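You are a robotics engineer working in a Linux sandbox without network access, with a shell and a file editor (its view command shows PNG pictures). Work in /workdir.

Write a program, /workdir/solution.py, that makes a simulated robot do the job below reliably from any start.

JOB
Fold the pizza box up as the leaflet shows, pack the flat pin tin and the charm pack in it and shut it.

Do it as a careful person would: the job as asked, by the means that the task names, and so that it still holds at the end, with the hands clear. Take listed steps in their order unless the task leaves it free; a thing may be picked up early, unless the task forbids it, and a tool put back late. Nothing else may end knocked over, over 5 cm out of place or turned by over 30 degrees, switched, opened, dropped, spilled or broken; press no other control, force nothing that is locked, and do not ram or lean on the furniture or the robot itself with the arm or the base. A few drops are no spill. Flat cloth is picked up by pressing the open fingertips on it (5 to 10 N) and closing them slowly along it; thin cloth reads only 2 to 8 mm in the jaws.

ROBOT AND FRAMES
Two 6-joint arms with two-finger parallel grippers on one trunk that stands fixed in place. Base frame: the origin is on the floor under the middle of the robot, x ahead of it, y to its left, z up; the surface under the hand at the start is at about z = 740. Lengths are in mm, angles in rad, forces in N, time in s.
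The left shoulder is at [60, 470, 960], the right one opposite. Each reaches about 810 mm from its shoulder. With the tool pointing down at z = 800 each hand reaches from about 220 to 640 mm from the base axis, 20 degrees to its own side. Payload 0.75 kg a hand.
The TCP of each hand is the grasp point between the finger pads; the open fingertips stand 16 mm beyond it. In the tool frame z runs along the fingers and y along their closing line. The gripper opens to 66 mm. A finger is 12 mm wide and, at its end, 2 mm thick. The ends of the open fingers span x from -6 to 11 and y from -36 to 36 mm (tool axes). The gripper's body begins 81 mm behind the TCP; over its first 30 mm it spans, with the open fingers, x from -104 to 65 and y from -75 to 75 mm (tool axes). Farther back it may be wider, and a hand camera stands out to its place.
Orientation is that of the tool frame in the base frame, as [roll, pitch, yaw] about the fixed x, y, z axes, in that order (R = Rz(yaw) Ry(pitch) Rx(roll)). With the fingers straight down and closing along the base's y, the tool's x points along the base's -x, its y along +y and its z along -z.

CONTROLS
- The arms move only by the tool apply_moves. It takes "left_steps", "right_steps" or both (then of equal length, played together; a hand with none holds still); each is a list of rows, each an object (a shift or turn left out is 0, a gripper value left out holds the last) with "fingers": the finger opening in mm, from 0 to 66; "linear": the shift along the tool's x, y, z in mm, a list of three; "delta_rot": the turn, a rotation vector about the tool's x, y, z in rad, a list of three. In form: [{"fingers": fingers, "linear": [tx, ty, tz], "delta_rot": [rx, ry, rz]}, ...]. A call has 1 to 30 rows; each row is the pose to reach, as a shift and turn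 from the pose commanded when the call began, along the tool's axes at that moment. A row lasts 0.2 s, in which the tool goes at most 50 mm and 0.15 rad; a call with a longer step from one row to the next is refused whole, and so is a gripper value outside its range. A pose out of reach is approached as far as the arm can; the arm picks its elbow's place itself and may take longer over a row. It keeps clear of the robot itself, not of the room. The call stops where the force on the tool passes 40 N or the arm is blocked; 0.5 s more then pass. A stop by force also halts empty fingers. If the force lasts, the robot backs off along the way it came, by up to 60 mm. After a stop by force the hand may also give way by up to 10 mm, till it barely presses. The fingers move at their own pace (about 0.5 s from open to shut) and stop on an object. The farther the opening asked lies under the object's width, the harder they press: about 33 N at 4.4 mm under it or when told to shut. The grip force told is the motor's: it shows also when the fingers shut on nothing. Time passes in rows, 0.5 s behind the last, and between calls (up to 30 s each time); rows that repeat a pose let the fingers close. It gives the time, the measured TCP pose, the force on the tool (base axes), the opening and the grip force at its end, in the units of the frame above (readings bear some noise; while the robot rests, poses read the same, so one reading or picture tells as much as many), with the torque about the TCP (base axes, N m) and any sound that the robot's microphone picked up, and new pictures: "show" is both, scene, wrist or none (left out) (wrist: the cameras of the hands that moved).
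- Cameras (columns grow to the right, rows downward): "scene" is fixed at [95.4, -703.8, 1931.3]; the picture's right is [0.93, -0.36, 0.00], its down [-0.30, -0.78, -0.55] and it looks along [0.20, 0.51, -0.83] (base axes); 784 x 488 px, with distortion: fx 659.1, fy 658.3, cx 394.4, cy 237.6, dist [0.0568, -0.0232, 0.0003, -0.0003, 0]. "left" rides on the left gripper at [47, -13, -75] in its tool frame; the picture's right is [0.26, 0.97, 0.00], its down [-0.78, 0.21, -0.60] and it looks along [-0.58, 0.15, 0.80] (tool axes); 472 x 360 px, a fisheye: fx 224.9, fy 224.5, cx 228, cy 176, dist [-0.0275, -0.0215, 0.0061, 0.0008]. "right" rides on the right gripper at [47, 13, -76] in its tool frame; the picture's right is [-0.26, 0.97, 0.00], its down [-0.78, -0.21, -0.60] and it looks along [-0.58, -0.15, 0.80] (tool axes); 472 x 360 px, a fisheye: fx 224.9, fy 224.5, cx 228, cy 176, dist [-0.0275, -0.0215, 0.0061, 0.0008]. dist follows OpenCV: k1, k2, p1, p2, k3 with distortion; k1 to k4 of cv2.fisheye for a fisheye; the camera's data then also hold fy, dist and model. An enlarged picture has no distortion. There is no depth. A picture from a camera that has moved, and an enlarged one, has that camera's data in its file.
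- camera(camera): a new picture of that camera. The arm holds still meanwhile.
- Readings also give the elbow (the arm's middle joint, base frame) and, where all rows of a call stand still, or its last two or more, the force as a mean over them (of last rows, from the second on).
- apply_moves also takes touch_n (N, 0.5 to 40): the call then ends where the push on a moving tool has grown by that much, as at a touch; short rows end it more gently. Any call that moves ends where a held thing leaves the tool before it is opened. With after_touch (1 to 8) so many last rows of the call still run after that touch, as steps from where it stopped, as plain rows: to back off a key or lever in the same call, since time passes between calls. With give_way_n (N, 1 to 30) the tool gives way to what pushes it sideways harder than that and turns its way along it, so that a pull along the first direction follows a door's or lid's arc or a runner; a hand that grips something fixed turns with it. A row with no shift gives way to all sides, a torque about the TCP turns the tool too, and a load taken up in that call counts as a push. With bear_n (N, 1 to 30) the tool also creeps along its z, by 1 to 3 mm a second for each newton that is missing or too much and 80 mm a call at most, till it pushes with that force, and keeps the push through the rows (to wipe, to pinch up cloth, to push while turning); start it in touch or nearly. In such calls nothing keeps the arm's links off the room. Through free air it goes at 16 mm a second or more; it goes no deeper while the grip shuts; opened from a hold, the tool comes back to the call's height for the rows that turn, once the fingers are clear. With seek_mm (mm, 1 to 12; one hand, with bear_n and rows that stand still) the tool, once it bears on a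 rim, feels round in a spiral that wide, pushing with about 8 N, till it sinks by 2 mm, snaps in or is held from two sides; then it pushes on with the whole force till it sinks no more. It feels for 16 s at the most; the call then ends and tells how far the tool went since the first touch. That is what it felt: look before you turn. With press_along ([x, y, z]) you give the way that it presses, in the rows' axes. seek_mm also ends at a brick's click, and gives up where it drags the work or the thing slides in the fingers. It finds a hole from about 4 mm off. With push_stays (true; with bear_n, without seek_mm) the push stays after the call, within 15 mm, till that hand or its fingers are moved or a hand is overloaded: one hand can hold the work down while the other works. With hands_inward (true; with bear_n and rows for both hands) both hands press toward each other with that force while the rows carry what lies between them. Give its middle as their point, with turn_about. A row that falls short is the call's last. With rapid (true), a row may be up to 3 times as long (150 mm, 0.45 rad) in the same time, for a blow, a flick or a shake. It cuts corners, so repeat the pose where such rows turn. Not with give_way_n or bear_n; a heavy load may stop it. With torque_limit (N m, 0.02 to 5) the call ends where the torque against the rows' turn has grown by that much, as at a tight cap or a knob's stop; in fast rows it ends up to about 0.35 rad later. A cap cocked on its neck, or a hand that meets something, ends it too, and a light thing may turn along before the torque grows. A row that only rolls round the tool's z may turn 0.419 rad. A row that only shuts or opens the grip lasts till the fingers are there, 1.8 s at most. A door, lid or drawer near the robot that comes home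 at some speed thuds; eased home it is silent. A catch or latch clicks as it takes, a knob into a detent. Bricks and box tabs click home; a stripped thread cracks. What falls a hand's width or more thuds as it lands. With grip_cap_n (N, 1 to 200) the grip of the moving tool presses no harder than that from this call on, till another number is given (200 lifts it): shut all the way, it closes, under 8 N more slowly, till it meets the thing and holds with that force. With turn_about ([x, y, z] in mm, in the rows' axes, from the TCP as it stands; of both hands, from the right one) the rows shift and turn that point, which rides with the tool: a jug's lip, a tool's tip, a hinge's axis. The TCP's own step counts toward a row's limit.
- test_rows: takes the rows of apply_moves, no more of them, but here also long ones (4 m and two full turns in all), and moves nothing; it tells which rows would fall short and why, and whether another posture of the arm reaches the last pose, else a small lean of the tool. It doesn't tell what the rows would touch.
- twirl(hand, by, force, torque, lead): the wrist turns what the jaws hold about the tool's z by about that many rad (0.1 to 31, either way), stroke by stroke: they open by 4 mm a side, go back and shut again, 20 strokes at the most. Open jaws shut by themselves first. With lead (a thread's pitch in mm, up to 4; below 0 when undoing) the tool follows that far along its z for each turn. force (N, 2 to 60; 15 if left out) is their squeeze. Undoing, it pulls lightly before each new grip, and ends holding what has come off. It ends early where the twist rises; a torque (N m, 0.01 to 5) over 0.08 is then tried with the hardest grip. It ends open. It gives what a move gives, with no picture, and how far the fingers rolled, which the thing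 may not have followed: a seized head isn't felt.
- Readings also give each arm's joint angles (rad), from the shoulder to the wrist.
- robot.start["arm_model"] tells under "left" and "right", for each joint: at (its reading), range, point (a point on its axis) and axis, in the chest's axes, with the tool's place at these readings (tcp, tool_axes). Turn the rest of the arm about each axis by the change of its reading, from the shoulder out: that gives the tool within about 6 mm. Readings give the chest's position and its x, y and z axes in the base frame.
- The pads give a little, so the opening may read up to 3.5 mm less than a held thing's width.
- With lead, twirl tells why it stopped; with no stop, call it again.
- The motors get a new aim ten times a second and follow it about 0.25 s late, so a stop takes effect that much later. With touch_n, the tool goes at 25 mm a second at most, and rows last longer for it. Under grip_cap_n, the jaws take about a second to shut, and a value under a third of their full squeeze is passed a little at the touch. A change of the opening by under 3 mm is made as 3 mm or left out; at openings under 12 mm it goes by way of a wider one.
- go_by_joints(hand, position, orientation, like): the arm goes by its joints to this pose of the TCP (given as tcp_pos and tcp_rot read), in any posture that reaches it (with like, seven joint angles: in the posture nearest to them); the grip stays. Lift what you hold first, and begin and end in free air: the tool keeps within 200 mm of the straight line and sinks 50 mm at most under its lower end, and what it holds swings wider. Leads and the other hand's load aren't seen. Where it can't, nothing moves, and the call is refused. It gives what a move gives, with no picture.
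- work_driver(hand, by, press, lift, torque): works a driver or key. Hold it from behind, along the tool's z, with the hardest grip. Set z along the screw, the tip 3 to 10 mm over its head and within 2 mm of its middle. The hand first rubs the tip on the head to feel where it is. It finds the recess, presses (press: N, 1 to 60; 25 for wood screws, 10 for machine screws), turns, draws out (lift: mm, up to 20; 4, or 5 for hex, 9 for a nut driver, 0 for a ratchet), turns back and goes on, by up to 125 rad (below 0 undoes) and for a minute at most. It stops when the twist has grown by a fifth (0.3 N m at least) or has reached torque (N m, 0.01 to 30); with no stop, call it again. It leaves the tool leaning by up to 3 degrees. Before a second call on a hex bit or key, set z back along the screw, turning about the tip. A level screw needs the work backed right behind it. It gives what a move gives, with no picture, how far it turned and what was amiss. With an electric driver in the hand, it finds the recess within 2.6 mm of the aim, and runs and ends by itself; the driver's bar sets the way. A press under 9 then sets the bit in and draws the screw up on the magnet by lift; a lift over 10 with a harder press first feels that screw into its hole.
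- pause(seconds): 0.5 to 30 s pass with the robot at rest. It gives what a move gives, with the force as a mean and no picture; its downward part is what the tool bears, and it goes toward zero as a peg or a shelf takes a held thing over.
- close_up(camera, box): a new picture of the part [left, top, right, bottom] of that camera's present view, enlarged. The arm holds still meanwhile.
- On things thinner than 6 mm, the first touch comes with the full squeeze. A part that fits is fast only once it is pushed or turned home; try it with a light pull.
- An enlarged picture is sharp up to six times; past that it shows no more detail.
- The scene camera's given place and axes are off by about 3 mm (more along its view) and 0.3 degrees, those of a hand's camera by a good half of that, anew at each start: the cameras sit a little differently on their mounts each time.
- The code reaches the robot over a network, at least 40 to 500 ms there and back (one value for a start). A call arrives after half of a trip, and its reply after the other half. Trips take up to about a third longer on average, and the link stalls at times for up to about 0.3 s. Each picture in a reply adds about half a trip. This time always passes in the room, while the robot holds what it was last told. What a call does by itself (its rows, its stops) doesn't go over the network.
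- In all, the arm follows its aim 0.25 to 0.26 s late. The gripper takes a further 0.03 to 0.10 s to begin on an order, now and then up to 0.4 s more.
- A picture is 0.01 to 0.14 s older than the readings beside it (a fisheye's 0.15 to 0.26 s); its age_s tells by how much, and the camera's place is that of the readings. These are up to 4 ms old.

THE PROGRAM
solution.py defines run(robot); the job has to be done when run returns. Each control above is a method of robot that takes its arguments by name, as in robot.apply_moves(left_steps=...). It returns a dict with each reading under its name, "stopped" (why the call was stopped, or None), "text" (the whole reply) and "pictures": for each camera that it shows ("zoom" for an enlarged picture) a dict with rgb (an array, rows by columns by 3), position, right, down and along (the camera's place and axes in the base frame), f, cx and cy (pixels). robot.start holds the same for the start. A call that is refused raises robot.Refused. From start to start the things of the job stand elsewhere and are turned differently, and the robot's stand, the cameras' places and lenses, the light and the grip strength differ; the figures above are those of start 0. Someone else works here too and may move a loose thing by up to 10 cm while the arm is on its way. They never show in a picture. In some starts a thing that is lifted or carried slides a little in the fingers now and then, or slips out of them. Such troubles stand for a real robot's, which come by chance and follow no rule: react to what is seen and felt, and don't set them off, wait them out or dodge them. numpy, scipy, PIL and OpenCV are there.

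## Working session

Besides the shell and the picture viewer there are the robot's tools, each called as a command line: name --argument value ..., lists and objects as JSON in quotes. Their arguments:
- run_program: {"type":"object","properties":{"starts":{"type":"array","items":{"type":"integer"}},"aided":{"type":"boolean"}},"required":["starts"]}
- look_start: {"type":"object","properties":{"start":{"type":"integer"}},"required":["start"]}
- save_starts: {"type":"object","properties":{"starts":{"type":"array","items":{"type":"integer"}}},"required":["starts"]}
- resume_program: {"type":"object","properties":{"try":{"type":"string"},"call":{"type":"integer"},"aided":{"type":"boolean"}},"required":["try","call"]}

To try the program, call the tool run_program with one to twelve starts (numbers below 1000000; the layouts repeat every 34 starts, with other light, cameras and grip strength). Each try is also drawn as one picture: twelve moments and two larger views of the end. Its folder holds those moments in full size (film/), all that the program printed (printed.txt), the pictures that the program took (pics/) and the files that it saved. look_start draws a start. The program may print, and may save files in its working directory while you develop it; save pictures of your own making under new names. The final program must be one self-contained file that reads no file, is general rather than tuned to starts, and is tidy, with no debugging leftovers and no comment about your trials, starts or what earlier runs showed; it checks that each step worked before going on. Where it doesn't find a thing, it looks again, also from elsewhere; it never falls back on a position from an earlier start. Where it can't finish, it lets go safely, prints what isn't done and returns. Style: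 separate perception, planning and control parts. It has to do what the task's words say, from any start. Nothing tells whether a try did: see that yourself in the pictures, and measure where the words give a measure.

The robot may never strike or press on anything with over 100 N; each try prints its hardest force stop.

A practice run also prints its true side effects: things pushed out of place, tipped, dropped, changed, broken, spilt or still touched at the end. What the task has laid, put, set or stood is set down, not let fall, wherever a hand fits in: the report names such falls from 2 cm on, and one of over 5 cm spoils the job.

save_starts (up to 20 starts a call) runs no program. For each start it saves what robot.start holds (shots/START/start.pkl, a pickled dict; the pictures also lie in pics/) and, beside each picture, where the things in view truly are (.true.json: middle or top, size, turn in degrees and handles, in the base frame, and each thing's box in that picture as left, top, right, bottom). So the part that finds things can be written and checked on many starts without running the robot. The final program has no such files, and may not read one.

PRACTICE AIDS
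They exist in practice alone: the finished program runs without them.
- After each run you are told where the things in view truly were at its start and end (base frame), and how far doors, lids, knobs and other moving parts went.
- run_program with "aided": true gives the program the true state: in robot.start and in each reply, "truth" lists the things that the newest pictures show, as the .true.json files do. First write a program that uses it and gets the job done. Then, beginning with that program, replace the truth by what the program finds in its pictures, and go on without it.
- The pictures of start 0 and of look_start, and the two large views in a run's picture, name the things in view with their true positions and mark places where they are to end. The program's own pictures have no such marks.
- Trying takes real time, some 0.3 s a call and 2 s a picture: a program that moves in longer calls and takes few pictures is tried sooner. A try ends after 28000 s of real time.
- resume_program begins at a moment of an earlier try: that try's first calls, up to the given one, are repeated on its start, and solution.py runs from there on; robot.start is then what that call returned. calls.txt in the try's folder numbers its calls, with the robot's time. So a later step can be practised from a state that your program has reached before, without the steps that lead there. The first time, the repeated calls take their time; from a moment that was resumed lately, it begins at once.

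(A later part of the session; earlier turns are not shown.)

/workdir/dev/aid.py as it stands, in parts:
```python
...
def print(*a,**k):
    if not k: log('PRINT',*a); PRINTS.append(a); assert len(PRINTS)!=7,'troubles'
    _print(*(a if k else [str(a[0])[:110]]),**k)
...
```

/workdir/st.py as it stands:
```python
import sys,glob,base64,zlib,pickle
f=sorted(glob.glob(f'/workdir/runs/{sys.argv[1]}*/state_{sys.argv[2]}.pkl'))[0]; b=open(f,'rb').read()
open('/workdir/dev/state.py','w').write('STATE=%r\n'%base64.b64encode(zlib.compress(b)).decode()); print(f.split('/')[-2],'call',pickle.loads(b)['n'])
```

```bash
cd /workdir && sed -n 440,850p src/d_plan.py
```

```text
        self.park(arm)
        self.review(arm, {'front wall': 90, 'wall top': 78, 'inner wall': 101, 'side+': 89, 'side-': 89}, 1.5)

    def press_wall(self, x):
        """Presses the latched front wall home with the back of a finger, laid across it."""
        arm, step = self.left, self.BEFORE.step((x, 78, 52.5), 55, 0, pace=3)
        self.approach(arm, step.moved(60 * Z))
        self.move(arm, step.moved(8 * Z, 10), step, Step(push=-25 * Z, wait=2))
        self.move(arm, Step(push=self.NO_PUSH), step.moved(15 * Z, 8), step.moved(70 * Z))
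        self.review(arm, {'front wall': 90, 'wall top': 90, 'inner wall': 90}, 1.)

    def twist(self, name, point, heading, closing, lower_lid):
        """Takes a panel on the rim of the lifted lid by its faces and turns it up about its crease."""
        arm, target = self.right, 118.

        def step(fold, level=1., out=0., **more):
            folds = {'back wall': self.fold('back wall') * level, 'lid': self.fold('lid') * level, name: fold}
            at, R = BOX.place(name, point - out * heading, folds)
            return Step(at, R @ frame(heading, closing), point=vec(5, 0, FINGER_END), **more)

        def level(fold):
            return np.interp(fold, (20, 100), (1, 0)) if lower_lid else 1
        self.rig.go(arm, step(self.fold(name), out=80, fingers=40))
        start, rest = self.fold(name), rest_after(target) - 4
        self.move(arm, step(start, out=45, pace=15), step(start, pace=8), Step(fingers=0, wait=4), grip_cap_n=200)
        if not 1.2 < arm.opening < 5:
            raise Stopped('the jaws missed the card')
        self.creases += (name,)
        self.move(arm, *[step(a, level(a), pace=16) for a in np.linspace(start, target, 18)], Step(wait=1))
        self.move(arm, *[step(a, level(target), pace=18) for a in np.linspace(target, rest, 8)], Step(fingers=24, wait=2),
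                  step(rest, level(target), 45, pace=10), step(rest, level(target), 90))
        self.stand_back(arm, -45 if point[0] < 0 else 0)
        self.review(arm, {name: rest, 'lid': 6 if lower_lid else self.fold('lid') - 2})

    def under_lid(self, wall, lid, reach, off=1.5, ahead=0., up=0., pace=8.):
        """The step that puts the shut fingers under the lid, that far from its crease."""
        at, R = BOX.place('lid', vec(0, -146 - reach, -off), {'back wall': wall, 'lid': lid})
        at[2] = max(at[2], 2.6)
        tilt = min(np.interp(at[2], (2, 20, 45, 60), (49, 57, 66, 70)), np.interp(wall + lid, (110, 180), (70, 25)))
        return self.BEHIND.step(at, tilt, 0, push=ahead * Y + up * R @ Z, pace=pace)

    def lift_lid(self, wall, lid, share):
        """Lifts the lid by its end till the hand fits under it, and slides down to its root. The back wall takes a share of the turn."""
        start, steep = wall + lid, max(wall + lid, 67)

        def folds(slope):
            return vec(wall, lid) + vec(share, 1 - share) * (slope - start)
        return ([self.under_lid(*folds(a), np.interp(a, (15, 45, 65), (176, 165, 140)), ahead=np.interp(a, (10, 35), (3, 1)), pace=10)
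                 for a in np.r_[2:21:1.5, 24:67:4] if a > start]
                + [self.under_lid(*folds(steep), reach, up=100 / reach, pace=10) for reach in (110, 80, 60, 45, 32)]), folds(steep)

    def raise_lid(self):
        """Gets under the lid's end, lifts it and stands the back wall up by the lid's root."""
        arm, step = self.right, self.under_lid
        self.rig.go(arm, step(0, 0, 250, -100))
        self.move(arm, step(0, 0, 235, -14, pace=15), step(0, 0, 228, -5, pace=4), step(0, 0, 222, pace=4),
                  step(0, 0, 182, pace=5), step(0, 0, 176, ahead=4, pace=3))
        self.move(arm, *self.lift_lid(0, 0, 0)[0],
                  *[step(a, np.interp(a, (0, 20, 45, 72), (67, 58, 48, 41)), 32, up=4, pace=5) for a in np.linspace(0, 70, 13)])
        self.move(arm, step(50, 35, 32), step(25, 30, 40, 15), step(25, 30, 70, 40, pace=15), step(25, 30, 150, 110, pace=20))
        self.release(self.left, {'back wall': 24, 'lid': 18})

    @staticmethod
    def on_lid(wall, lid, reach, off=0.):
        return BOX.place('lid', vec(0, -146 - reach, -off), {'back wall': wall, 'lid': lid})[0]

    def straddle(self, upper, lower, ahead, down=0., pace=4.):
        """The step that puts one fingertip on the back wall and the other one on the lid."""
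        span = upper - lower
        return self.BEHIND.step(lower, deg(np.arctan2(span[2], span[1])), min(norm(span), 66), push=ahead * Y - down * Z, pace=pace)

    def pitch_lid(self, gape, ahead, down, span=66.):
        """The step in which the open fingers, with the lower one where it is on the back wall, keep the lid that far from shut."""
        lower, reaches = vec(0, -98, np.clip(self.right.pose()[0][2], 26, 46)), (25, 45, 70)
        reach = np.interp(span, [norm(self.on_lid(90, 90 - gape, r) - lower) for r in reaches], reaches)
        return self.straddle(self.on_lid(90, 90 - gape, reach), lower, ahead, down)

    def felt_gape(self):
        """How far the lid is from shut, by the upper finger that lies on it."""
        lower, R = self.right.pose()
        span = lower - 2 * self.right.point[1] * R[:, 1] - self.on_lid(90, 70, 0)
        return deg(np.arctan2(span[2], span[1]))

    def on_flap(self, gape, flap, tilt, off=0., inward=0., down=0., pace=4.):
        """The step that puts a pad on the outside of the flap."""
        at, R = BOX.place('flap', vec(0, -357.7, -off), {'back wall': 90, 'lid': 90 - gape, 'flap': flap})
        return self.BEFORE.step(at, tilt, 50, push=inward * R @ Z - down * Z, pace=pace)

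    def lower_lid(self):
        """Against a finger before the front wall, stands the back wall up and brings the wings down into the box."""
        left, right, stop = self.left, self.right, self.BEFORE.step((0, 100, 38), 58, 0, pace=4)
        self.approach(left, stop.moved(vec(0, 50, 70)))
        self.move(left, stop.moved(12 * Y, 15), stop)
        wall, lid = self.fold('back wall'), self.fold('lid')
        below, (lift, lifted), rise = self.under_lid(wall, lid, 165, 20, pace=15), self.lift_lid(wall, lid, .5), []
        self.rig.go(right, below.moved(-70 * Y))
        self.move(right, below, *lift)
        for a, b in np.linspace(lifted, (90, 42), 12):
            upper, tilt = self.on_lid(a, b, 32, 1.5), rad(np.interp(a, (75, 90), (66, 63)))
            lower = upper - np.interp(a, (40, 65), (.01, 50)) * vec(0, np.cos(tilt), np.sin(tilt))
            rise.append(self.straddle(upper, lower, np.interp(a, (30, 90), (2, 6)), pace=5))
        self.rig.play({right: rise, left: [Step(wait=4), Step(push=-2 * Y, wait=3), Step(push=-5 * Y)]})
        if max(norm(left.miss()), norm(right.miss())) > 9:
            raise Stopped('the back wall did not stand up')
        self.move(right, *[self.pitch_lid(gape, 7, 2, span) for gape, span in np.linspace((46, 53), (38, 66), 4)])
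        self.move(right, *[self.pitch_lid(gape, 7, 3) for gape in (34, 30, 25)])
        self.rig.play({left: [Step(push=self.NO_PUSH), stop.moved(vec(0, 50, 7), 15), stop.moved(vec(0, 60, 125), 20)],
                       right: [self.pitch_lid(20, 1, 3)]})
        if abs(self.felt_gape() - 20) > 8:
            raise Stopped('the lid did not come down')
        self.world.set_folds({'back wall': 90, 'lid': 90 - self.felt_gape()}, 1.4)
        self.review(left, {})

    def tuck_flap(self):
        """Bends the flap in, brings it down behind the front wall and presses the lid home."""
        left, right, bent = self.left, self.right, 108
        gape, flap = 180 - self.fold('back wall') - self.fold('lid'), self.fold('flap')
        self.move(left, self.on_flap(gape, flap, 35, 40, pace=15), self.on_flap(gape, flap, 35, 10, pace=10), self.on_flap(gape, flap, 35))
        for fold, tilt, force in np.linspace((flap, 35, 2), (bent, 50, 6), 6)[1:]:
            self.rig.play({left: [self.on_flap(gape, fold, tilt, inward=force)], right: [self.pitch_lid(20, force, 2)]})
        for a, fold, tilt in np.linspace((gape, bent, 48), (9.5, bent - 4, 42), 5)[1:]:
            self.rig.play({left: [self.on_flap(a, fold, tilt, inward=6, down=1)], right: [self.pitch_lid(a, 6, 4)]})
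        at = left.aim()[0]
        self.rig.play({left: [Step(at + vec(0, 8, 1), push=self.NO_PUSH, pace=2), Step(at + vec(0, 15, 6), pace=5)],
                       right: [self.pitch_lid(8, 2, 5)]})
        press = self.BEFORE.step((0, 70, 53), 8, 0, push=-3 * Z, pace=3, wait=2)
        self.move(left, self.BEFORE.step((0, 110, 125), 40, 0, pace=15), press.moved(55 * Z, 15), press.moved(30 * Z, 8), press)
        self.rig.insist(left, 12)
        at = right.aim()[0]
        self.move(right, Step(push=self.NO_PUSH), Step(at + vec(0, -8, 20), pace=5), Step(at + vec(0, -80, 120), pace=15))
        self.move(left, Step(push=self.NO_PUSH), press.moved(10 * Z, 3), press.moved(vec(0, 40, 90)))
        self.stand_back(left, back=0, height=150)
        self.review(left, {'back wall': 50, 'lid': 54} if self.spot(left) else {'back wall': 89, 'lid': 91, 'flap': 87})

    def pack(self, thing, x):
        """Takes a thing by its long sides and sets it down in the box."""
        arm, width = self.left, thing.width

        def plan(top, toward, lean):
            take = Stance(np.cross(toward, Z), toward, lean, 5).step((*top[:2], 11), finger=0, pace=5)
            leave = Stance(X, Y, lean, 5).step((x, 0, BOX.THICK + 3), opening=0, finger=0, pace=4)
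            return ([take.moved(75 * Z), take.moved(22 * Z, 15), take.moved(7 * Z, 5), take.moved(-7 * Z, 4)],
                    [leave.moved(63 * Z, 25), leave.moved(10 * Z, 12), leave])

        def best():
            top, axes = self.world.into_box(*self.things[thing])
            home = self.world.into_box(arm.chain.shoulder, axes)[0] - top
            ways = sorted((axes @ rot_z(k * np.pi / 2) @ X for k in thing.quarters), key=lambda way: -way @ home)
            return first_in_reach(arm, (plan(top, way, lean) for lean in (25, 20, 30, 15, 10, 35, 0, 42) for way in ways[:3]))
        come, carry = best()
        for _ in range(4):
            above = come[0]
            self.rig.go(arm, above)
            self.find(thing, near=self.things[thing][0])
            come, carry = best()
            if norm(come[0].at - above.at) < 15:
                break
        self.rig.go(arm, come[0], over=0)
        # It feels for what the thing lies on: the board, or the table.
        for steps, highest in ((come[:-1], 23.5), (come[-1:], 16)):
            self.move(arm, *steps, Step(wait=1))
            if arm.pose()[0][2] > highest:
                raise Stopped(f'a finger came down on the {thing.name}')
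        at = vec(*come[-1].at[:2], 12 if arm.pose()[0][2] > 6.5 else 5)
        self.move(arm, Step(at, push=self.NO_PUSH, pace=5, wait=1), Step(fingers=0, wait=5), grip_cap_n=15)
        if abs(arm.opening - width) > 6:
            raise Stopped(f'the jaws missed the {thing.name}')
        self.move(arm, Step(at + 20 * Z, pace=10), Step(at + 55 * Z, pace=20), *carry, carrying=True)
        if abs(arm.opening - width) > 6:
            raise Stopped(f'the jaws lost the {thing.name}')
        at, (o, B) = carry[-1].at, self.world.box()
        self.move(arm, Step(fingers=min(66, width + 8), wait=3), Step(at + 20 * Z, pace=8), Step(at + 70 * Z),
                  Step(vec(0, 45, 125), fingers=66))
        self.things[thing] = o + B @ at, B @ rot_z(np.pi / 2)
        self.review(arm, {})
        # Unless a camera finds it elsewhere, it lies where the jaws have let it go.
        self.sees(thing, near=o + B @ at)


class Job(Moves):
    """The steps of the job in the leaflet's order. Each is checked, and tried again where it has not worked."""
    FOLDING_PLACE, CRAMPED_PLACE, PACKING_PLACE = vec(405, -105), vec(400, -116), vec(405, -45)

    def __init__(self, robot):
        super().__init__(robot)
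        self.place = self.FOLDING_PLACE

    def attempt(self, what, done, action, tries=4):
        """Repeats an action till something is done, and tells whether it is."""
        for _ in range(tries):
            if done():
                break
            try:
                self.bring_box()
                action()
            except Stopped as stop:
                print(f'Trying again to {what}: {stop}')
                self.recover()
        return done()

    def achieve(self, what, done, action):
        if not self.attempt(what, done, action):
            raise Unfinished(what)

    def let_go(self):
        for arm in (self.rig.last, self.other(self.rig.last)):
            for _ in range(3):
                try:
                    self.back_out(arm)
                    self.park(arm)
                    break
                except Stopped as stop:
                    print(f'Trying again to get the {arm.name} hand clear: {stop}')

    def recover(self):
        """Gets the hands clear and takes stock of the box."""
        arms = self.rig.last, self.other(self.rig.last)
        self.left.lost = self.right.lost = True
        self.let_go()
        self.world.loosen_box(5, 2)
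        self.world.loosen_folds(3)
        if not (self.take_stock(arms) or any(seen and self.take_stock(arms) for seen in self.searches())):
            raise Unfinished('find the box')

    def take_stock(self, arms):
        return self.look(*map(self.sight, arms), doubted=self.creases).confirms()

    def calibrate(self):
        """Finds the blank, and learns from its pictures how each hand truly stands."""
        self.world.set_box(vec(*self.place, 0), (100, 30))
        for arm in self.rig.arms:
            self.world.see_fingers(arm.name, View(self.rig.robot.start['pictures'][arm.name]), arm.opening)
            self.rig.sync(arm)
        if not any(self.searches()):
            raise Unfinished('find the blank')
        for arm in self.rig.arms:
            self.park(self.other(arm))
            s, away, seen = arm.toward[1], unit((self.world.box()[0] - arm.chain.shoulder) * (1, 1, 0)), 0
            for x, y, z, lean, roll in ((-60, 90, 130, 15, 0), (-40, 140, 70, 30, .8), (-20, 70, 60, 25, -.8),
                                        (0, 120, 160, 10, .4), (-70, 40, 90, 20, -.4), (20, 60, 100, 20, 1.2)):
                step = Stance(np.cross(Z, away), -away, lean, 5).step((x, s * y, z), finger=0)
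                self.move(arm, Step(step.at, step.R @ rot_z(s * roll), point=step.point))
                arm.learn()
                seen += self.world.follow_box([self.sight(arm)]).confirms()
                if seen == 3:
                    break
            else:
                raise Unfinished('find the blank')

    def survey(self):
        self.find(*THINGS)
        self.park(self.right)

    def bring_box(self):
        """Slides the box to the working place, where both hands reach all of it."""
        for _ in range(3):
            o, B = self.world.box()
            if max(norm((o[:2] - self.place) / (14, 9)), abs(B[1, 0]) / rad(5)) > (2.5 if self.lid_is_up() else 1):
                (self.tow if max(self.fold('side-'), self.fold('side+')) > 60 else self.drag)(*self.place)

    def room_at(self, x, y):
        """How far the things to pack are from this place of the base frame."""
        return min(norm(top[:2] - (x, y)) for top, _ in self.things.values())

    def fold_sides(self):
        """A side wall is too narrow to be lifted by its edge: it is held down, and the rest is lifted about its crease."""
        def crease_far():
            self.hold(self.right, 116, -10, 25, opening=24)
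            if self.lift_edge(self.left, Crease('side+', 20, inward=True), Y, 48, 14):
                self.world.set_folds({'side+': 10}, 1)
            self.release(self.right, {})

        def crease_near():
            self.hold(self.left, -116, 10, 25, opening=24)
            self.tip_base(Crease('side+', -30), 22, 'side-')
            self.world.set_folds({'side-': 11}, 1)
            self.release(self.left, {})

        def turn_up(name, crease):
            self.achieve('crease the side walls', lambda: self.fold(name) > 5, crease)
            self.bring_box()
            self.steady_front()
            self.creases = (name,)
            self.sweep(self.right, Crease(name, -30), 152, 30, 5)
            if self.fold(name) < 15:
                self.world.set_folds({name: 0}, 1)
        room = min(self.room_at(*self.FOLDING_PLACE + (x, 203)) for x in (-80, -40, 0, 40, 80))
        self.place = self.FOLDING_PLACE if room > 80 else self.CRAMPED_PLACE
        for name, crease in (('side+', crease_far), ('side-', crease_near)):
            self.attempt('fold the side walls up', lambda: self.fold(name) > 85, lambda: turn_up(name, crease), 3)
            self.achieve('fold the side walls up', lambda: self.fold(name) > 70, lambda: turn_up(name, crease))

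    def fold_ears(self):
        def turn_in(s, end):
            if end < 0:
                self.steady_front()
            else:
                self.steady_back()
            self.turn_ear(self.left if end > 0 else self.right, s, end)
        for end, name in ((-1, 'back ear'), (1, 'front ear')):
            for s in (1, -1):
                self.creases = sided('side', s), sided(name, s)
                self.achieve('turn the ears in', lambda: self.fold(sided(name, s)) > 77, lambda: turn_in(s, end))

    def steady_back(self):
        if not self.right.push.any():
            self.park(self.left)
        self.hold(self.right, 0, -66, 30, 26, 20)

    def steady_front(self):
        self.hold(self.left, 0, 105, 35, 26, 20)

    def fold_front(self):
        def set_side(name):
            self.steady_back()
            self.sweep(self.left, Crease(name, 60), 91, 0)

        def lifted():
            return 2 * self.fold('front wall') + self.fold('wall top') + self.fold('inner wall') > 12

        def lift():
            self.release(self.right, {})
            self.hold(self.left, 35, 134, 40, opening=40)
            self.tip_base(Crease('side-', -55), 32, 'front wall')
            self.release(self.left, {'front wall': 9, 'side-': 83})

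        def roll():
            self.achieve('crease the front wall', lifted, lift)
            for name in ('side-', 'side+'):
                self.attempt('stand the side walls upright', lambda: self.fold(name) > 83, lambda: set_side(name), 2)
            self.steady_back()
            self.rig.clicks = 0
            self.roll_over(max((-10, -65, 45), key=lambda x: min(self.room_at(*self.place + (x, 225)), 90)))
            self.latch()

        def latched():
            return self.fold('front wall') > 80 and self.fold('wall top') > 66
        self.creases, places, pressed = ('front wall',), (0, -45, 45) * 2, []

        def press():
            self.press_wall(places[len(pressed)])
            pressed.append(True)
        self.attempt('fold the front wall and latch it', lambda: latched() and pressed and self.rig.clicks >= 2,
                     lambda: press() if latched() else roll(), 6)
        if not latched():
            raise Unfinished('fold the front wall and latch it')
        self.world.fasten(dict.fromkeys(('front wall', 'wall top', 'inner wall', 'side-', 'side+', 'front ear-', 'front ear+'), 89.7))

    def fold_lid_rim(self):
        def lift():
            self.hold(self.left, 0, 15, 20, 26, 50)
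            kept = self.lift_edge(self.right, Crease('lid', 0), -X, 70, 11)
            self.stand_back(self.right, height=150)
            self.review(self.right, {'lid': 21 * kept})

        def turn_up(name, *grasp):
            self.creases = ('lid',)
            self.achieve('lift the lid', lambda: self.fold('lid') + self.fold('back wall') > 13, lift)
            self.hold(self.left, 0, 15, 20, 26, 50)
            self.twist(name, *grasp)

        def set_wing(name):
            self.creases = 'lid', name
            self.hold(self.left, 0, -55, 30)
            self.sweep(self.right, Crease(name, -218), 172)
        self.place = self.PACKING_PLACE
        for s in (-1, 1):
            name, grasp = sided('wing', s), (vec(s * 112, -284, 1.5), unit(vec(-s * .176, 1, 0)), -s * Z, False)
            self.achieve('fold the wings up', lambda: self.fold(name) > 40, lambda: turn_up(name, *grasp))
        self.achieve('fold the flap up', lambda: self.fold('flap') > 40,
                     lambda: turn_up('flap', vec(0, -342, 1.5), unit(vec(.14, 1, 0)), Z, True))
        for name in ('wing+', 'wing-'):
            self.attempt('fold the wings up', lambda: self.fold(name) > 88, lambda: set_wing(name), 3)
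            self.achieve('fold the wings up', lambda: self.fold(name) > 80, lambda: set_wing(name))

    def fold_back(self):
        def stand_up():
            self.hold(self.left, 0, 42, 33, 22, 44)
            self.raise_lid()
        self.creases = ('back wall',)
        self.achieve('raise the back wall', lambda: self.fold('back wall') > 15, stand_up)

    def packed(self, thing):
        return np.abs(self.world.into_box(*self.things[thing])[0][:2]).max() < 52

    def pack_things(self):
        for thing, x in zip(THINGS, (-38, 33)):
            self.achieve(f'pack the {thing.name}', lambda: self.packed(thing), lambda: self.pack(thing, x))

    def shut(self):
        def close():
            self.lower_lid()
            self.tuck_flap()
        self.achieve('shut the lid', lambda: self.fold('back wall') > 83 and self.fold('back wall') + self.fold('lid') > 174, close)


def run(robot):
    job = Job(robot)
    steps = [('find the blank', job.calibrate), ('find the things', job.survey), ('fold the side walls up', job.fold_sides),
             ('turn the ears in', job.fold_ears), ('fold the front wall and latch it', job.fold_front),
             ('fold the wings and the flap up', job.fold_lid_rim), ('raise the back wall', job.fold_back),
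             ('pack the things', job.pack_things), ('shut the lid', job.shut)]
    try:
        while steps:
            steps[0][1]()
            steps.pop(0)
        print('The box is folded, packed and shut.')
    except (Unfinished, Stopped) as failure:
        print(f'Gave up at: {failure}. Not done: {", ".join(what for what, _ in steps)}.')
    finally:
        job.let_go()
```

```bash
cd /workdir && cat mk.sh fin.sh sm.sh seg.sh; ls dev; wc dev/*.py | tail -1; grep -n "class Chain" -A62 src/a_geom.py
```

```text
#!/bin/sh
# mk.sh FIRST LAST [RUN STATE]
cd /workdir; S=""; if [ -n "$3" ]; then python3 st.py $3 $4; S=dev/state.py; fi
cat src/a_geom.py src/b_see.py src/c_ctl.py src/d_plan.py dev/dbg.py $S dev/aid.py > solution.py; echo "FIRST,LAST='$1','$2'" >> solution.py; python3 -m py_compile solution.py
#!/bin/sh
cd /workdir; cat src/a_geom.py src/b_see.py src/c_ctl.py src/d_plan.py > solution.py; python3 -m py_compile solution.py; md5sum solution.py
#!/bin/sh
# sm.sh RUN : notable lines
for d in /workdir/runs/$1*; do echo "## $(basename $d)"; python3 - $d/log.txt <<'PY'
import sys,re
for l in open(sys.argv[1]):
    l=l.rstrip(); m=re.search(r' q([\d.]+)(?: h([\d.]+))?',l); e=re.search(r'E \[([^]]*)\]',l)
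    if m and ' calibrate ' in l: pass
    elif m:
        E=[abs(float(x)) for x in e[1].split()] if e else [0,0,0]
        big=[x for x in re.findall(r'[a-z][a-z ]+[+-]?=-?\d+\([+-]\d+\)',l) if not re.search(r"ear.=-",x) and abs(int(x[x.index('(')+1:-1]))>5]
        if float(m[1])<.55 or (m[2] and float(m[2])<.53) or max(E[:2])>3.5 or E[2]>1.2 or 'MORE' in l or (big and m[2]): print((l[:e.end()] if e else l),*big)
    elif l.startswith(('PRINT','{','<run','Assert')) or re.match(r'\w+Error',l): print(l[:230 if l[0]=='{' else 150])
    elif l.startswith('== state'): last=l
print(last)
PY
done
#!/bin/sh
# seg.sh RUN FROM TO
d=$(ls -d /workdir/runs/$1* | head -1)
awk -v a=$2 -v b=$3 '{ if (match($0,/#[0-9]+/)) n=substr($0,RSTART+1,RLENGTH-1)+0; if (n>=a && n<=b) print substr($0,1,170) }' $d/log.txt
aid.py
bench.py
dbg.py
dry.py
e1.py
e10.py
e11.py
e12.py
e13.py
e14.py
e15.py
e16.py
e17.py
e18.py
e19.py
e2.py
e20.py
e21.py
e22.py
e23.py
e24.py
e25.py
e26.py
e27.py
e28.py
e3.py
e4.py
e5.py
e6.py
e7.py
e8.py
e9.py
ed.py
ev.py
f1.py
f2.py
f3.py
f4.py
f5.py
f6.py
f7.py
f8.py
fit0.pkl
fit1.py
fit2.py
fit22.pkl
fit5.pkl
g1.py
kin.py
lay.py
lib0.py
lib1.py
ov.py
peek.py
plot.py
pv.py
see0.py
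state.py
t1.py
t10.py
t11.py
t12.py
t13.py
t14.py
t15.py
t16.py
t17.py
t18.py
t19.py
t2.py
t3.py
t4.py
t5.py
t6.py
t7.py
t8.py
t9.py
tt.py
tv.py
why.py
x1.py
x2.py
x20.py
x21.py
x22.py
x23.py
x24.py
x25.py
x26.py
x3.py
x4.py
  2051   7439 162382 total
61:class Chain:
62-    """The kinematics of one arm: waist, shoulder, elbow, forearm roll, wrist pitch, wrist roll."""
63-    LOW = vec(-3.05, -1.81, .035, -3.05, -1.83, -2.9)
64-    HIGH = vec(3.05, 1.22, 3.1, 3.05, 2.199, 2.9)
65-    UPPER, FORE, HAND = vec(59.55, 0, 300), 300., 199.8
66-
67-    def __init__(self, name):
68-        left = name == 'left'
69-        self.shoulder = vec(60, 470 if left else -470, 960)
70-        self.mirror = vec(-1, 1, 1, -1, 1, -1) if left else np.ones(6)
71-
72-    def forward(self, q):
73-        """The TCP, the tool's axes, and each joint's axis and a point on it."""
74-        R1 = rot_z(q[0])
75-        R2 = R1 @ rot_y(q[1])
76-        R3 = R2 @ rot_y(q[2])
77-        R4 = R3 @ rot_z(q[3])
78-        R5 = R4 @ rot_y(q[4])
79-        elbow = self.shoulder + R2 @ self.UPPER
80-        wrist = elbow + R3[:, 2] * self.FORE
81-        axes = np.array([Z, R1[:, 1], R2[:, 1], R3[:, 2], R4[:, 1], R5[:, 2]])
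82-        points = np.array([self.shoulder, self.shoulder, elbow, wrist, wrist, wrist])
83-        return wrist + R5[:, 2] * self.HAND, R5 @ rot_z(q[5]), axes, points
84-
85-    def inverse(self, p, R, near=None):
86-        w = p - R[:, 2] * self.HAND - self.shoulder
87-        upper, offset = norm(self.UPPER), np.arctan2(self.UPPER[0], self.UPPER[2])
88-        bend = np.arccos(np.clip((w @ w - upper ** 2 - self.FORE ** 2) / (2 * upper * self.FORE), -1, 1))
89-        lean = np.arctan2(np.hypot(w[0], w[1]), w[2]) - np.arctan2(self.FORE * np.sin(bend),
90-                                                                   upper + self.FORE * np.cos(bend))
91-        arm = vec(np.arctan2(w[1], w[0]), lean - offset, bend + offset)
92-        M = (rot_z(arm[0]) @ rot_y(lean + bend)).T @ R
93-        a, b, c = np.arctan2(M[1, 2], M[0, 2]), np.arccos(np.clip(M[2, 2], -1, 1)), np.arctan2(M[2, 1], -M[2, 0])
94-        both = np.r_[arm, a, b, c], np.r_[arm, wrap(a + np.pi), -b, wrap(c + np.pi)]
95-        return both[0] if near is None else min(both, key=lambda q: np.abs(q - near).sum())
96-
97-    def levers(self, q, point, direction):
98-        """The lever (m) about each joint of a force on a point that is given in the tool frame."""
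99-        p, R, axes, points = self.forward(q)
100-        return np.einsum('ij,ij->i', np.cross(p + R @ point - points, direction), axes) / 1000
101-
102-    def weight_levers(self, q):
103-        return self.levers(q, vec(10, 0, -110), -Z)
104-
105-
106-def mirrored(half):
107-    return half + [(-x, y) for x, y in half[::-1]]
108-
109-
110-class Box:
111-    """The blank as a tree of stiff panels. Its frame lies under the middle of the base, y toward the front wall."""
112-    THICK = 3.
113-    STRIP = 'front wall', 'wall top', 'inner wall'
114-    # name: parent, a point of the crease, the direction away from it, the outline (clockwise; * for each side)
115-    PANELS = {
116-        'base': (None, None, None, mirrored([(91.5, 96.5), (91.5, -96.5)])),
117-        'side*': ('base', (91.5, 0), (1, 0), [(91.5, 93.5), (141, 93.5), (141, -93.5), (91.5, -93.5)]),
118-        'front ear*': ('side*', (0, 93.5), (0, 1), [(95, 153.7), (129.3, 153.7), (139, 133.6), (139, 93.5), (95, 93.5)]),
119-        'back ear*': ('side*', (0, -93.5), (0, -1),
120-                      [(95, -93.5), (139, -93.5), (139, -130.7), (128, -149.8), (95, -149.8)]),
121-        'front wall': ('base', (0, 96.5), (0, 1), mirrored([(93.4, 145.5), (93.4, 96.5)])),
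122-        'wall top': ('front wall', (0, 145.5), (0, 1), mirrored([(88.9, 152.5), (88.9, 145.5)])),
123-        'inner wall': ('wall top', (0, 152.5), (0, 1), mirrored([(86.3, 200.1), (88.6, 152.5)])),
```

```bash
cd /workdir && cat dev/dbg.py dev/aid.py | cut -c1-260; ./mk.sh calibrate fold_sides
```

```text
# ---- development helpers
import pickle, time, traceback, inspect
from collections import namedtuple
np.set_printoptions(precision=1, suppress=True, linewidth=170)
LOG=open('log.txt','w')
def log(*a): print(*a,file=LOG,flush=True)
TRUTH={}; SEEN={}; NCALL=[0]; SHOTS=[]; MOVES=[]; CLOCK=[0]
def note(r):
    for x in r.get('truth') or []: TRUTH[x['name'].replace('pizza box ','')]=x
_call=Rig.call
def call(self,control,**kw):
    r=_call(self,control,**kw); NCALL[0]+=1; note(r); self.reply=r; CLOCK[0]=r.get('clock',CLOCK[0])
    extra=' | '.join(l for l in r['text'].split('\n') if not l.startswith(('clock','left_','right_','chest','left joints','right joints','stops so far')))
    if r.get('stopped') or (extra and control not in ('camera','close_up')): log(f'  !#{NCALL[0]}',(r.get('stopped') or '')[:70],'|',extra[-150:])
    return r
Rig.call=call
_play=Rig.play
def play(self,plans,**kw):
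    tag=next((f.function for f in inspect.stack(0)[1:] if f.function not in ('move','play')),'')
    try: _play(self,plans,**kw)
    finally:
        for a in plans:
            F=vec(*self.reply.get(a.name+'_wrist_force',[0,0,0]))
            MOVES.append(dict(n=NCALL[0],tag=tag,hand=a.name,q=a.q,goal=a.goal,way=a.way,trim=a.trim,cmd=a.chain.inverse(*a.command,a.q),push=a.push,F=F,point=a.point))
            log(f"#{NCALL[0]} {a.name[0]} {tag} {a.aim()[0].round()} err {a.miss()} F {F.round()} o {a.opening}")
Rig.play=play
def save():
    for s in SHOTS:
        if 'rgb' in s['pic']: s['pic']=dict(s['pic']); s['pic']['png']=cv2.imencode('.png',np.asarray(s['pic'].pop('rgb')),[cv2.IMWRITE_PNG_COMPRESSION,1])[1].tobytes()
    pickle.dump(SHOTS,open('shots.pkl','wb')); pickle.dump(MOVES,open('moves.pkl','wb'))
def keep(job,name):
    w=job.world
    pickle.dump(dict(n=NCALL[0],world={k:v for k,v in vars(w).items() if k!='chains'},arms=[{k:v for k,v in vars(a).items() if k not in ('world','chain')} for a in job.rig.arms],truth=dict(TRUTH),
        job={k:({tuple(t):p for t,p in v.items()} if k=='things' else v) for k,v in vars(job).items() if k not in ('world','rig','left','right','move')}),open(f'state_{name}.pkl','wb')); log(f'== state {name} at call {NCALL[0]} clock {CLOCK[0]}'); save()
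def restore(robot,cls):
    import base64,zlib
    d=pickle.loads(zlib.decompress(base64.b64decode(STATE))); w=World(); vars(w).update(d['world']); rig=Rig.__new__(Rig); rig.robot,rig.world,rig.reply,rig.clicks=robot,w,robot.start,0
    rig.arms=[]
    for s in d['arms']:
        a=Arm.__new__(Arm); a.lost=False; a.force=-s['push']; vars(a).update(s); a.world=w; a.chain=w.chains[a.name]; rig.arms.append(a)
    job=cls.__new__(cls); vars(job).update(d['job']); job.world,job.rig,job.move=w,rig,rig.move; job.left,job.right=rig.arms; NCALL[0]=d['n']; TRUTH.update(d['truth']); return job
def tname(n):
    s={'+':'left ','-':'right '}.get(n[-1],''); n=n.rstrip('+-')
    return s+{'wing':'lid wing','flap':'lid flap','base':'pizza box'}.get(n,n)
def true_state(things):
    ang={n:TRUTH[tname(n)]['now'] if tname(n) in TRUTH else 0. for n in BOX.parent}
    poses=BOX.poses(ang); A=[];C=[]
    for n in BOX.names:
        if tname(n) in things:
            ol=BOX.outline[n]; c=np.r_[(ol.min(0)+ol.max(0))/2,1.5]; A.append((poses[n][0]@c+poses[n][1])[:2]); C.append(things[tname(n)]['centre'][:2])
    A=np.array(A); C=np.array(C,float); a=A-A.mean(0); c=C-C.mean(0)
    yaw=np.arctan2((a[:,0]*c[:,1]-a[:,1]*c[:,0]).sum(),(a*c).sum())
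    return np.r_[C.mean(0)-rot_z(yaw)[:2,:2]@A.mean(0),yaw],ang
def tell(pose,ang):
    d={k:v for k,v in ang.items() if abs(v-SEEN.get(k,0))>1.5}; SEEN.update(d)
    log(f'  #{NCALL[0]} T {pose[:2]} {deg(pose[2]):.1f}',' '.join(f'{k}={v}' for k,v in d.items()))
def caller(): return next(f.function for f in inspect.stack(0)[2:] if f.function not in ('approach','review','look','picture','release','sight'))
def tell_err(w,things,head):
    try: pose,ang=true_state(things)
    except Exception: log(head); return None,None
    F=w.folds(); d={k:v for k,v in ang.items() if abs(v-SEEN.get(k,0))>2.5}; SEEN.update(d)
    log(head,f'T {pose[:2].round()} {deg(pose[2]):.1f} E {(w.x[40:43]-pose-getattr(w,'gauge',0))*(1,1,57.3)}',' '.join(f'{k}={v:.0f}({F[k]-v:+.0f})' for k,v in ang.items() if k in d or (abs(F[k]-v)>4.5 and tname(k) in things and k not in w.fast)))
    if 'calibrate' in head and len(SHOTS)>5: w.gauge=w.x[40:43]-pose
    return pose,ang
_picture=Moves.picture
def picture(self,arm):
    things={}
    if 'truth' in self.rig.robot.start: things.update({x['name'].replace('pizza box ',''):x for x in self.rig.call('camera',camera='scene')['truth']})
    v=_picture(self,arm); things.update({x['name'].replace('pizza box ',''):x for x in self.rig.reply.get('truth') or []}); w=self.world
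    SHOTS.append(dict(n=NCALL[0],tag=caller(),hand=arm.name,pic=v.data,q=arm.q,x=w.x.copy(),P=w.P.copy(),fast=set(w.fast),opening=arm.opening,truth=things,qs={b.name:b.q for b in self.rig.arms})); return v
Moves.picture=picture
_follow=World.follow_box
BAD=[0]
def follow(self,sights,**kw):
    s=SHOTS[-1]; s['x'],s['P']=self.state(); s['sights']=len(sights); name=''.join(n[0][0] for n in sights); fit=_follow(self,sights,**kw); s['kw']=kw; d=list(kw.get('doubted',())) or list(kw.get('expected',()))[:1]
    s['pose'],s['angles']=tell_err(self,s['truth'],f"  #{NCALL[0]} S{len(SHOTS)-1} {s['tag']} {name} n{sum(len(f.hits) for f in fit.fits)} q{fit.share():.2f}"+(f' h{fit.share(d[0]):.2f}' if len(d)==1 else '')+(' MORE' if len(sights)>1 else ''))
    F=self.folds()
    if not s['truth'] and d: log('     ',self.x[40:43]*(1,1,57.3),' '.join(f'{k}={v:.0f}' for k,v in F.items() if k in d or k in kw.get('expected',())))
    if s['angles']:
        BAD[0]=BAD[0]+1 if any(abs(F[k]-v)>22 and tname(k) in s['truth'] for k,v in s['angles'].items() if k not in BOX.STRIP[1:]) else 0
        assert BAD[0]<6,'lost'
    return fit
World.follow_box=follow
_find_things=find_things
_seek=Overhead.seek
SEEKS=[]
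def seek(self,*a):
    r=_seek(self,*a); SEEKS.append(r); return r
Overhead.seek=seek
def find_things(view,pose,known):
    SEEKS.clear(); r=_find_things(view,pose,known); T=SHOTS[-1]['truth']
    log(f'  #{NCALL[0]} S{len(SHOTS)-1} things',[round(float(d[0]),2) for d in SEEKS],[(t.name,p.round().tolist())+(((p-T[t.name]['centre'])[:2].round(1).tolist(),round((deg(np.arctan2(R[1,0],R[0,0]))-T[t.name]['yaw']+45)%90-45)) if t.name in T else ()) for t,
_print=print
def print(*a,**k):
    if not k: log('PRINT',*a); PRINTS.append(a); assert len(PRINTS)!=7,'troubles'
    _print(*(a if k else [str(a[0])[:110]]),**k)
PRINTS=[]
def finish(self): self.let_go(); self.rig.call('pause',seconds=10); self.look(self.sight(self.left)); log({k:round(v) for k,v in self.world.folds().items()})
Job.finish=finish
STAGES='calibrate survey fold_sides fold_ears fold_front fold_lid_rim fold_back pack_things shut finish'.split()
def run(robot):
    job=restore(robot,Job) if 'STATE' in globals() else Job(robot)
    if 'STATE' not in globals(): job.rig.reply=robot.start
    try:
        for name in STAGES[STAGES.index(FIRST):STAGES.index(LAST)+1]:
            log('=====',name); getattr(job,name)(); keep(job,name)
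    except Exception: log(traceback.format_exc()); _print(traceback.format_exc()[-70:]); save()
```

run_program --starts '[2017]' --aided true

```text
start 2017: the program ran to its end; ended at 207 s after 110 calls; force stops 0; side effects: swap box front is still touched; picture: runs/144_start2017/film.png
truly, at the start (base frame, mm): pizza box middle [390.0, -90.0, 741.0], turned 180.0 degrees; flat pin tin middle [467.0, 228.0, 756.0], turned 9.0 degrees; pizza box inside top [390.0, -92.0, 743.0], turned 180.0 degrees; charm pack middle [446.0, 319.0, 756.0], turned 18.0 degrees; pizza box back wall middle [390.0, -212.0, 741.0], turned to -0.0 degrees (shut 90.0, open 0.0); pizza box left side middle [506.0, -90.0, 741.0], turned to 0.0 degrees (shut 90.0, open 0.0); pizza box inner wall middle [390.0, 86.0, 741.0], turned to 0.0 degrees (shut 90.0, open 0.0); notions board middle [457.0, 274.0, 744.0], turned 13.0 degrees; pizza box left back ear middle [506.0, -211.0, 741.0], turned to 0.0 degrees (shut 90.0, open 0.0); pizza box right side middle [274.0, -90.0, 741.0], turned to 0.0 degrees (shut 90.0, open 0.0); pizza box wall top middle [390.0, 59.0, 741.0], turned to -0.0 degrees (shut 90.0, open 0.0); pizza box right back ear middle [274.0, -211.0, 741.0], turned to 0.0 degrees (shut 90.0, open 0.0); pizza box front wall middle [390.0, 31.0, 741.0], turned to -0.0 degrees (shut 90.0, open 0.0); pizza box lid middle [390.0, -328.0, 741.0], turned to 0.0 degrees (shut 90.0, open 0.0); pizza box left front ear middle [506.0, 32.0, 741.0], turned to -0.0 degrees (shut 90.0, open 0.0); pizza box right front ear middle [274.0, 32.0, 741.0], turned to -0.0 degrees (shut 90.0, open 0.0)
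truly, at the end (base frame, mm): pizza box middle [414.0, -103.0, 742.0], turned -178.0 degrees; flat pin tin middle [467.0, 228.0, 756.0], turned 9.0 degrees; pizza box inside top [414.0, -105.0, 743.0], turned -178.0 degrees; charm pack middle [446.0, 319.0, 756.0], turned 18.0 degrees; pizza box front wall middle [410.0, 18.0, 741.0], turned to -0.0 degrees (shut 90.0, open 0.0); pizza box wall top middle [409.0, 46.0, 741.0], turned to 0.1 degrees (shut 90.0, open 0.0); pizza box inner wall middle [408.0, 73.0, 742.0], turned to -0.0 degrees (shut 90.0, open 0.0); pizza box left front ear middle [513.0, 21.0, 765.0], turned to -16.8 degrees (shut 90.0, open 0.0); pizza box right front ear middle [306.0, 13.0, 766.0], turned to -26.7 degrees (shut 90.0, open 0.0); pizza box left side middle [508.0, -101.0, 766.0], turned to 83.5 degrees (shut 90.0, open 0.0); pizza box right side middle [322.0, -106.0, 766.0], turned to 90.3 degrees (shut 90.0, open 0.0); pizza box back wall middle [417.0, -225.0, 742.0], turned to 0.6 degrees (shut 90.0, open 0.0); pizza box right back ear middle [314.0, -224.0, 766.0], turned to -26.9 degrees (shut 90.0, open 0.0); pizza box left back ear middle [520.0, -220.0, 765.0], turned to -17.0 degrees (shut 90.0, open 0.0); pizza box lid middle [421.0, -341.0, 742.0], turned to -0.7 degrees (shut 90.0, open 0.0); pizza box right lid wing middle [315.0, -347.0, 742.0], turned to 1.4 degrees (shut 90.0, open 0.0)
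truly, parts that move: pizza box back wall turns from 90 (shut) to 0 (open) degrees: -0 at the start, -0 to 9 on the way, 0.6 at the end; pizza box left side turns from 90 (shut) to 0 (open) degrees: 0 at the start, 0 to 150.6 on the way, 83.5 at the end; pizza box inner wall turns from 90 (shut) to 0 (open) degrees: 0 at the start, 0 to 0 on the way, -0 at the end; pizza box left back ear turns from 90 (shut) to 0 (open) degrees: 0 at the start, -34.8 to 0.7 on the way, -17 at the end; pizza box right side turns from 90 (shut) to 0 (open) degrees: 0 at the start, 0 to 154.4 on the way, 90.3 at the end; pizza box wall top turns from 90 (shut) to 0 (open) degrees: -0 at the start, -0.1 to 0.1 on the way, 0.1 at the end; pizza box right back ear turns from 90 (shut) to 0 (open) degrees: 0 at the start, -48.1 to 0.4 on the way, -26.9 at the end; pizza box front wall turns from 90 (shut) to 0 (open) degrees: -0 at the start, -0 to 1.1 on the way, -0 at the end
```

```bash
cd /workdir && sed -n 60,166p runs/143_start2017/calls.txt | awk '{printf "%s:%s:%s  ",$1,$2,substr($4,1,3)}'; echo; ./seg.sh 144 88 112 | cut -c1-150; cat dev/peek.py | head -20; grep -h "out of reach" runs/1[2-4]*/log.txt | cut -c1-200 | head -20
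```

```text
60:131.8:cam  61:136.4:app  62:142.4:app  63:145.2:app  64:149.3:app  65:149.6:cam  66:152.1:app  67:154.3:app  68:154.6:cam  69:158.6:app  70:161.2:app  71:161.6:cam  72:163.9:app  73:165.3:app  74:168.3:app  75:169.3:go_  76:172.0:app  77:174.7:app  78:175.7:go_  79:176.0:cam  80:176.5:cam  81:183.3:app  82:183.6:cam  83:187.5:app  84:190.3:app  85:190.5:cam  86:192.9:app  87:194.3:app  88:197.3:app  89:198.3:go_  90:201.0:app  91:203.6:app  92:204.7:go_  93:204.9:cam  94:205.3:cam  95:211.9:app  96:212.2:cam  97:216.2:app  98:218.8:app  99:219.1:cam  100:221.5:app  101:222.9:app  102:225.9:app  103:227.1:go_  104:229.7:app  105:232.3:app  106:233.3:go_  107:233.6:cam  108:234.1:cam  109:240.9:app  110:241.2:cam  111:245.1:app  112:247.7:app  113:248.0:cam  114:250.4:app  115:251.8:app  116:254.9:app  117:255.9:go_  118:258.5:app  119:261.2:app  120:262.3:go_  121:262.6:cam  122:263.0:cam  123:269.7:app  124:270.0:cam  125:273.9:app  126:276.6:app  127:276.9:cam  128:279.2:app  129:280.7:app  130:283.5:app  131:284.6:go_  132:287.2:app  133:289.8:app  134:290.9:go_  135:291.2:cam  136:291.7:cam  137:298.6:app  138:298.9:cam  139:302.7:app  140:305.4:app  141:305.7:cam  142:308.1:app  143:309.4:app  144:312.6:app  145:313.7:go_  146:316.3:app  147:318.9:app  148:320.0:go_  149:320.3:cam  150:320.7:cam  151:327.4:app  152:327.7:cam  153:331.6:app  154:334.3:app  155:334.6:cam  156:336.9:app  157:338.3:app  158:341.1:app  159:342.2:go_  160:344.8:app  161:347.4:app  162:348.5:go_  163:348.8:cam  164:349.3:cam  165:355.4:app  166:356.9:app  
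#88 r take_wall [ 93. -30.  27.] err [-0.1 -1.7 -4. ] F [-9. -4.  4.] o 2.0
#89 r tow [108. -23. 118.] err [6.1 1.  3.4] F [-1. -1. -7.] o 36.0
#90 r go [  0. -55. 135.] err [ 4.3 -0.9 -0.1] F [11.  9. -1.] o 66.0
  #92 S19 tow r n250 q0.80 T [ 407. -105.] -0.7 E [ 3.1  1.8 -0.1] 
#93 r go [ -20. -270.  150.] err [-4.4  0.4 -0.9] F [12.  2. -2.] o 66.0
#94 l go [ -0. 105.  78.] err [ 0.5  0.8 -1.6] F [-1.  0.  3.] o 20.4
  #96 S20 hold l n209 q0.76 T [ 407. -105.] -0.8 E [1.7 0.3 0.2] 
#97 l hold [ -0. 105.   3.] err [ 1.  -2.2 -0.2] F [-5.  5. 24.] o 20.2
#98 r go [-150.  -30.   72.] err [-0.6  0.6  0.6] F [2. 2. 6.] o 66.0
  #100 S21 sweep r n229 q0.84 T [ 407. -105.] -0.7 E [ 1.7 -0.1 -0.1] 
#102 r sweep [-55. -30.  23.] err [0.9 0.1 2.5] F [-23. -15.  21.] o 66.1
#103 r insist [-55. -30.  23.] err [2.8 0.2 0.7] F [-13.  -5.  20.] o 66.1
#104 r insist [-55. -30.  23.] err [ 4.1  0.3 -1.3] F [-12.  -3.  21.] o 66.1
#105 r insist [-55. -30.  23.] err [ 4.8  0.2 -2.2] F [-10.  -2.  22.] o 66.0
#106 r insist [-55. -30.  23.] err [ 5.6  0.2 -4.1] F [-10.   1.  22.] o 66.0
#107 r sweep [-111.  -30.  103.] err [0.4 1.8 1.8] F [ 1. -0. -7.] o 66.0
#108 r go [  0. -55. 135.] err [ 0.8 -1.9 -1.3] F [-9. -7. -0.] o 66.0
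  #110 S22 sweep r n249 q0.70 h0.70 T [ 414. -104.] 1.8 E [ 0.3 -0.1 -0.2] side-=90(+0) front ear-=-27(+10) back ear-=-27(+10)
== state fold_sides at call 110 clock 206.2
def run(robot):
    f=open('log.txt','w'); print(robot.start['clock'],robot.start['left_tcp_pos'],file=f)
    for i in range(7):
        r=robot.camera(camera='left'); T={x['name'].replace('pizza box ',''):x for x in r['truth']}
        r=robot.camera(camera='scene'); T={**{x['name'].replace('pizza box ',''):x for x in r['truth']},**T}
        r=robot.pause(seconds=.5)
        print(r['clock'],r['left_tcp_pos'],r['left_opening'],[T.get(k,{}).get('now') for k in ('front wall','wall top','inner wall','right front ear','left front ear','right side','left side')],T['front wall']['centre'],file=f,flush=True)
```

```bash
cd /workdir && cat > solution.py <<'E'
def run(robot):
    print(robot.start['text'])
E
```

```text
(no output)
```

resume_program --try "143_start2017" --call 72

```text
start 2017: the program ran to its end; ended at 164 s after 0 calls; force stops 0; side effects: swap box front is still touched; picture: runs/145_start2017/film.png
truly, at the start (base frame, mm): pizza box middle [390.0, -90.0, 741.0], turned 180.0 degrees; flat pin tin middle [467.0, 228.0, 756.0], turned 9.0 degrees; pizza box inside top [390.0, -92.0, 743.0], turned 180.0 degrees; charm pack middle [446.0, 319.0, 756.0], turned 18.0 degrees; pizza box back wall middle [390.0, -212.0, 741.0], turned to -0.0 degrees (shut 90.0, open 0.0); pizza box left side middle [506.0, -90.0, 741.0], turned to 0.0 degrees (shut 90.0, open 0.0); pizza box inner wall middle [390.0, 86.0, 741.0], turned to 0.0 degrees (shut 90.0, open 0.0); notions board middle [457.0, 274.0, 744.0], turned 13.0 degrees; pizza box left back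 ear middle [506.0, -211.0, 741.0], turned to 0.0 degrees (shut 90.0, open 0.0); pizza box right side middle [274.0, -90.0, 741.0], turned to 0.0 degrees (shut 90.0, open 0.0); pizza box wall top middle [390.0, 59.0, 741.0], turned to -0.0 degrees (shut 90.0, open 0.0); pizza box right back ear middle [274.0, -211.0, 741.0], turned to 0.0 degrees (shut 90.0, open 0.0); pizza box front wall middle [390.0, 31.0, 741.0], turned to -0.0 degrees (shut 90.0, open 0.0); pizza box lid middle [390.0, -328.0, 741.0], turned to 0.0 degrees (shut 90.0, open 0.0); pizza box left front ear middle [506.0, 32.0, 741.0], turned to -0.0 degrees (shut 90.0, open 0.0); pizza box right front ear middle [274.0, 32.0, 741.0], turned to -0.0 degrees (shut 90.0, open 0.0)
truly, at the end (base frame, mm): pizza box middle [397.0, -106.0, 742.0], turned 176.0 degrees; flat pin tin middle [467.0, 228.0, 756.0], turned 9.0 degrees; pizza box inside top [397.0, -108.0, 743.0], turned 176.0 degrees; charm pack middle [446.0, 319.0, 756.0], turned 18.0 degrees; pizza box front wall middle [405.0, 15.0, 741.0], turned to -0.0 degrees (shut 90.0, open 0.0); pizza box right side middle [282.0, -98.0, 746.0], turned to 11.4 degrees (shut 90.0, open 0.0); pizza box wall top middle [407.0, 43.0, 741.0], turned to 0.0 degrees (shut 90.0, open 0.0); pizza box inner wall middle [409.0, 70.0, 741.0], turned to -0.0 degrees (shut 90.0, open 0.0); pizza box right back ear middle [274.0, -219.0, 747.0], turned to 0.5 degrees (shut 90.0, open 0.0); pizza box left front ear middle [507.0, 8.0, 765.0], turned to -16.6 degrees (shut 90.0, open 0.0); pizza box right front ear middle [290.0, 24.0, 746.0], turned to 0.1 degrees (shut 90.0, open 0.0); pizza box left side middle [491.0, -112.0, 766.0], turned to 84.2 degrees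 (shut 90.0, open 0.0); pizza box back wall middle [389.0, -227.0, 742.0], turned to 0.6 degrees (shut 90.0, open 0.0); pizza box right lid wing middle [275.0, -339.0, 742.0], turned to 1.4 degrees (shut 90.0, open 0.0); pizza box left back ear middle [491.0, -232.0, 765.0], turned to -16.8 degrees (shut 90.0, open 0.0); pizza box lid middle [382.0, -343.0, 742.0], turned to -0.8 degrees (shut 90.0, open 0.0)
truly, parts that move: pizza box back wall turns from 90 (shut) to 0 (open) degrees: -0 at the start, -0 to 8.9 on the way, 0.6 at the end; pizza box left side turns from 90 (shut) to 0 (open) degrees: 0 at the start, 0 to 150.5 on the way, 84.2 at the end; pizza box inner wall turns from 90 (shut) to 0 (open) degrees: 0 at the start, 0 to 0 on the way, -0 at the end; pizza box left back ear turns from 90 (shut) to 0 (open) degrees: 0 at the start, -34.7 to 0.5 on the way, -16.8 at the end; pizza box right side turns from 90 (shut) to 0 (open) degrees: 0 at the start, 0 to 11.4 on the way, 11.4 at the end; pizza box wall top turns from 90 (shut) to 0 (open) degrees: -0 at the start, -0.1 to -0 on the way, 0 at the end; pizza box right back ear turns from 90 (shut) to 0 (open) degrees: 0 at the start, -0.4 to 0.5 on the way, 0.5 at the end; pizza box front wall turns from 90 (shut) to 0 (open) degrees: -0 at the start, -0 to 1.1 on the way, -0 at the end
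clock: 163.9
left_tcp_pos: [399.6, -5.7, 754.7]
left_tcp_rot: [3.023, 0.576, 1.372]
left_wrist_force: [-6.2, 6.0, 24.0]
left_wrist_torque: [-0.03, 0.04, 0.0]
left_opening: 20.1
left_grasp_force: 0.1
left_joint angles: [0.824, 0.855, 0.0, 1.403, 0.766, 0.559, -1.506]
left_elbow: [240.1, 275.0, 1112.0]
right_tcp_pos: [269.1, -116.4, 777.0]
right_tcp_rot: [-2.885, 0.276, -1.52]
right_wrist_force: [0.7, 2.1, 4.2]
right_wrist_torque: [-0.26, 0.1, -0.13]
right_opening: 66.0
right_grasp_force: 0.1
right_joint angles: [1.075, 0.403, 0.0, 2.15, -0.349, 0.237, -0.185]
right_elbow: [142.0, -318.2, 1211.9]
right hand out of reach, approached as far as the arm can: row 6 (row 6: the arm would meet the robot's body; short by 5.0 mm and 0.0 rad)
right joints allow a turn about the tool's z of: [0.0, 0.0]
chest position: [-0.1, 0.2, 959.9]
chest axes: [[1.0, 0.0, 0.0003], [0.0, 1.0, 0.0], [-0.0003, 0.0, 1.0]]
```

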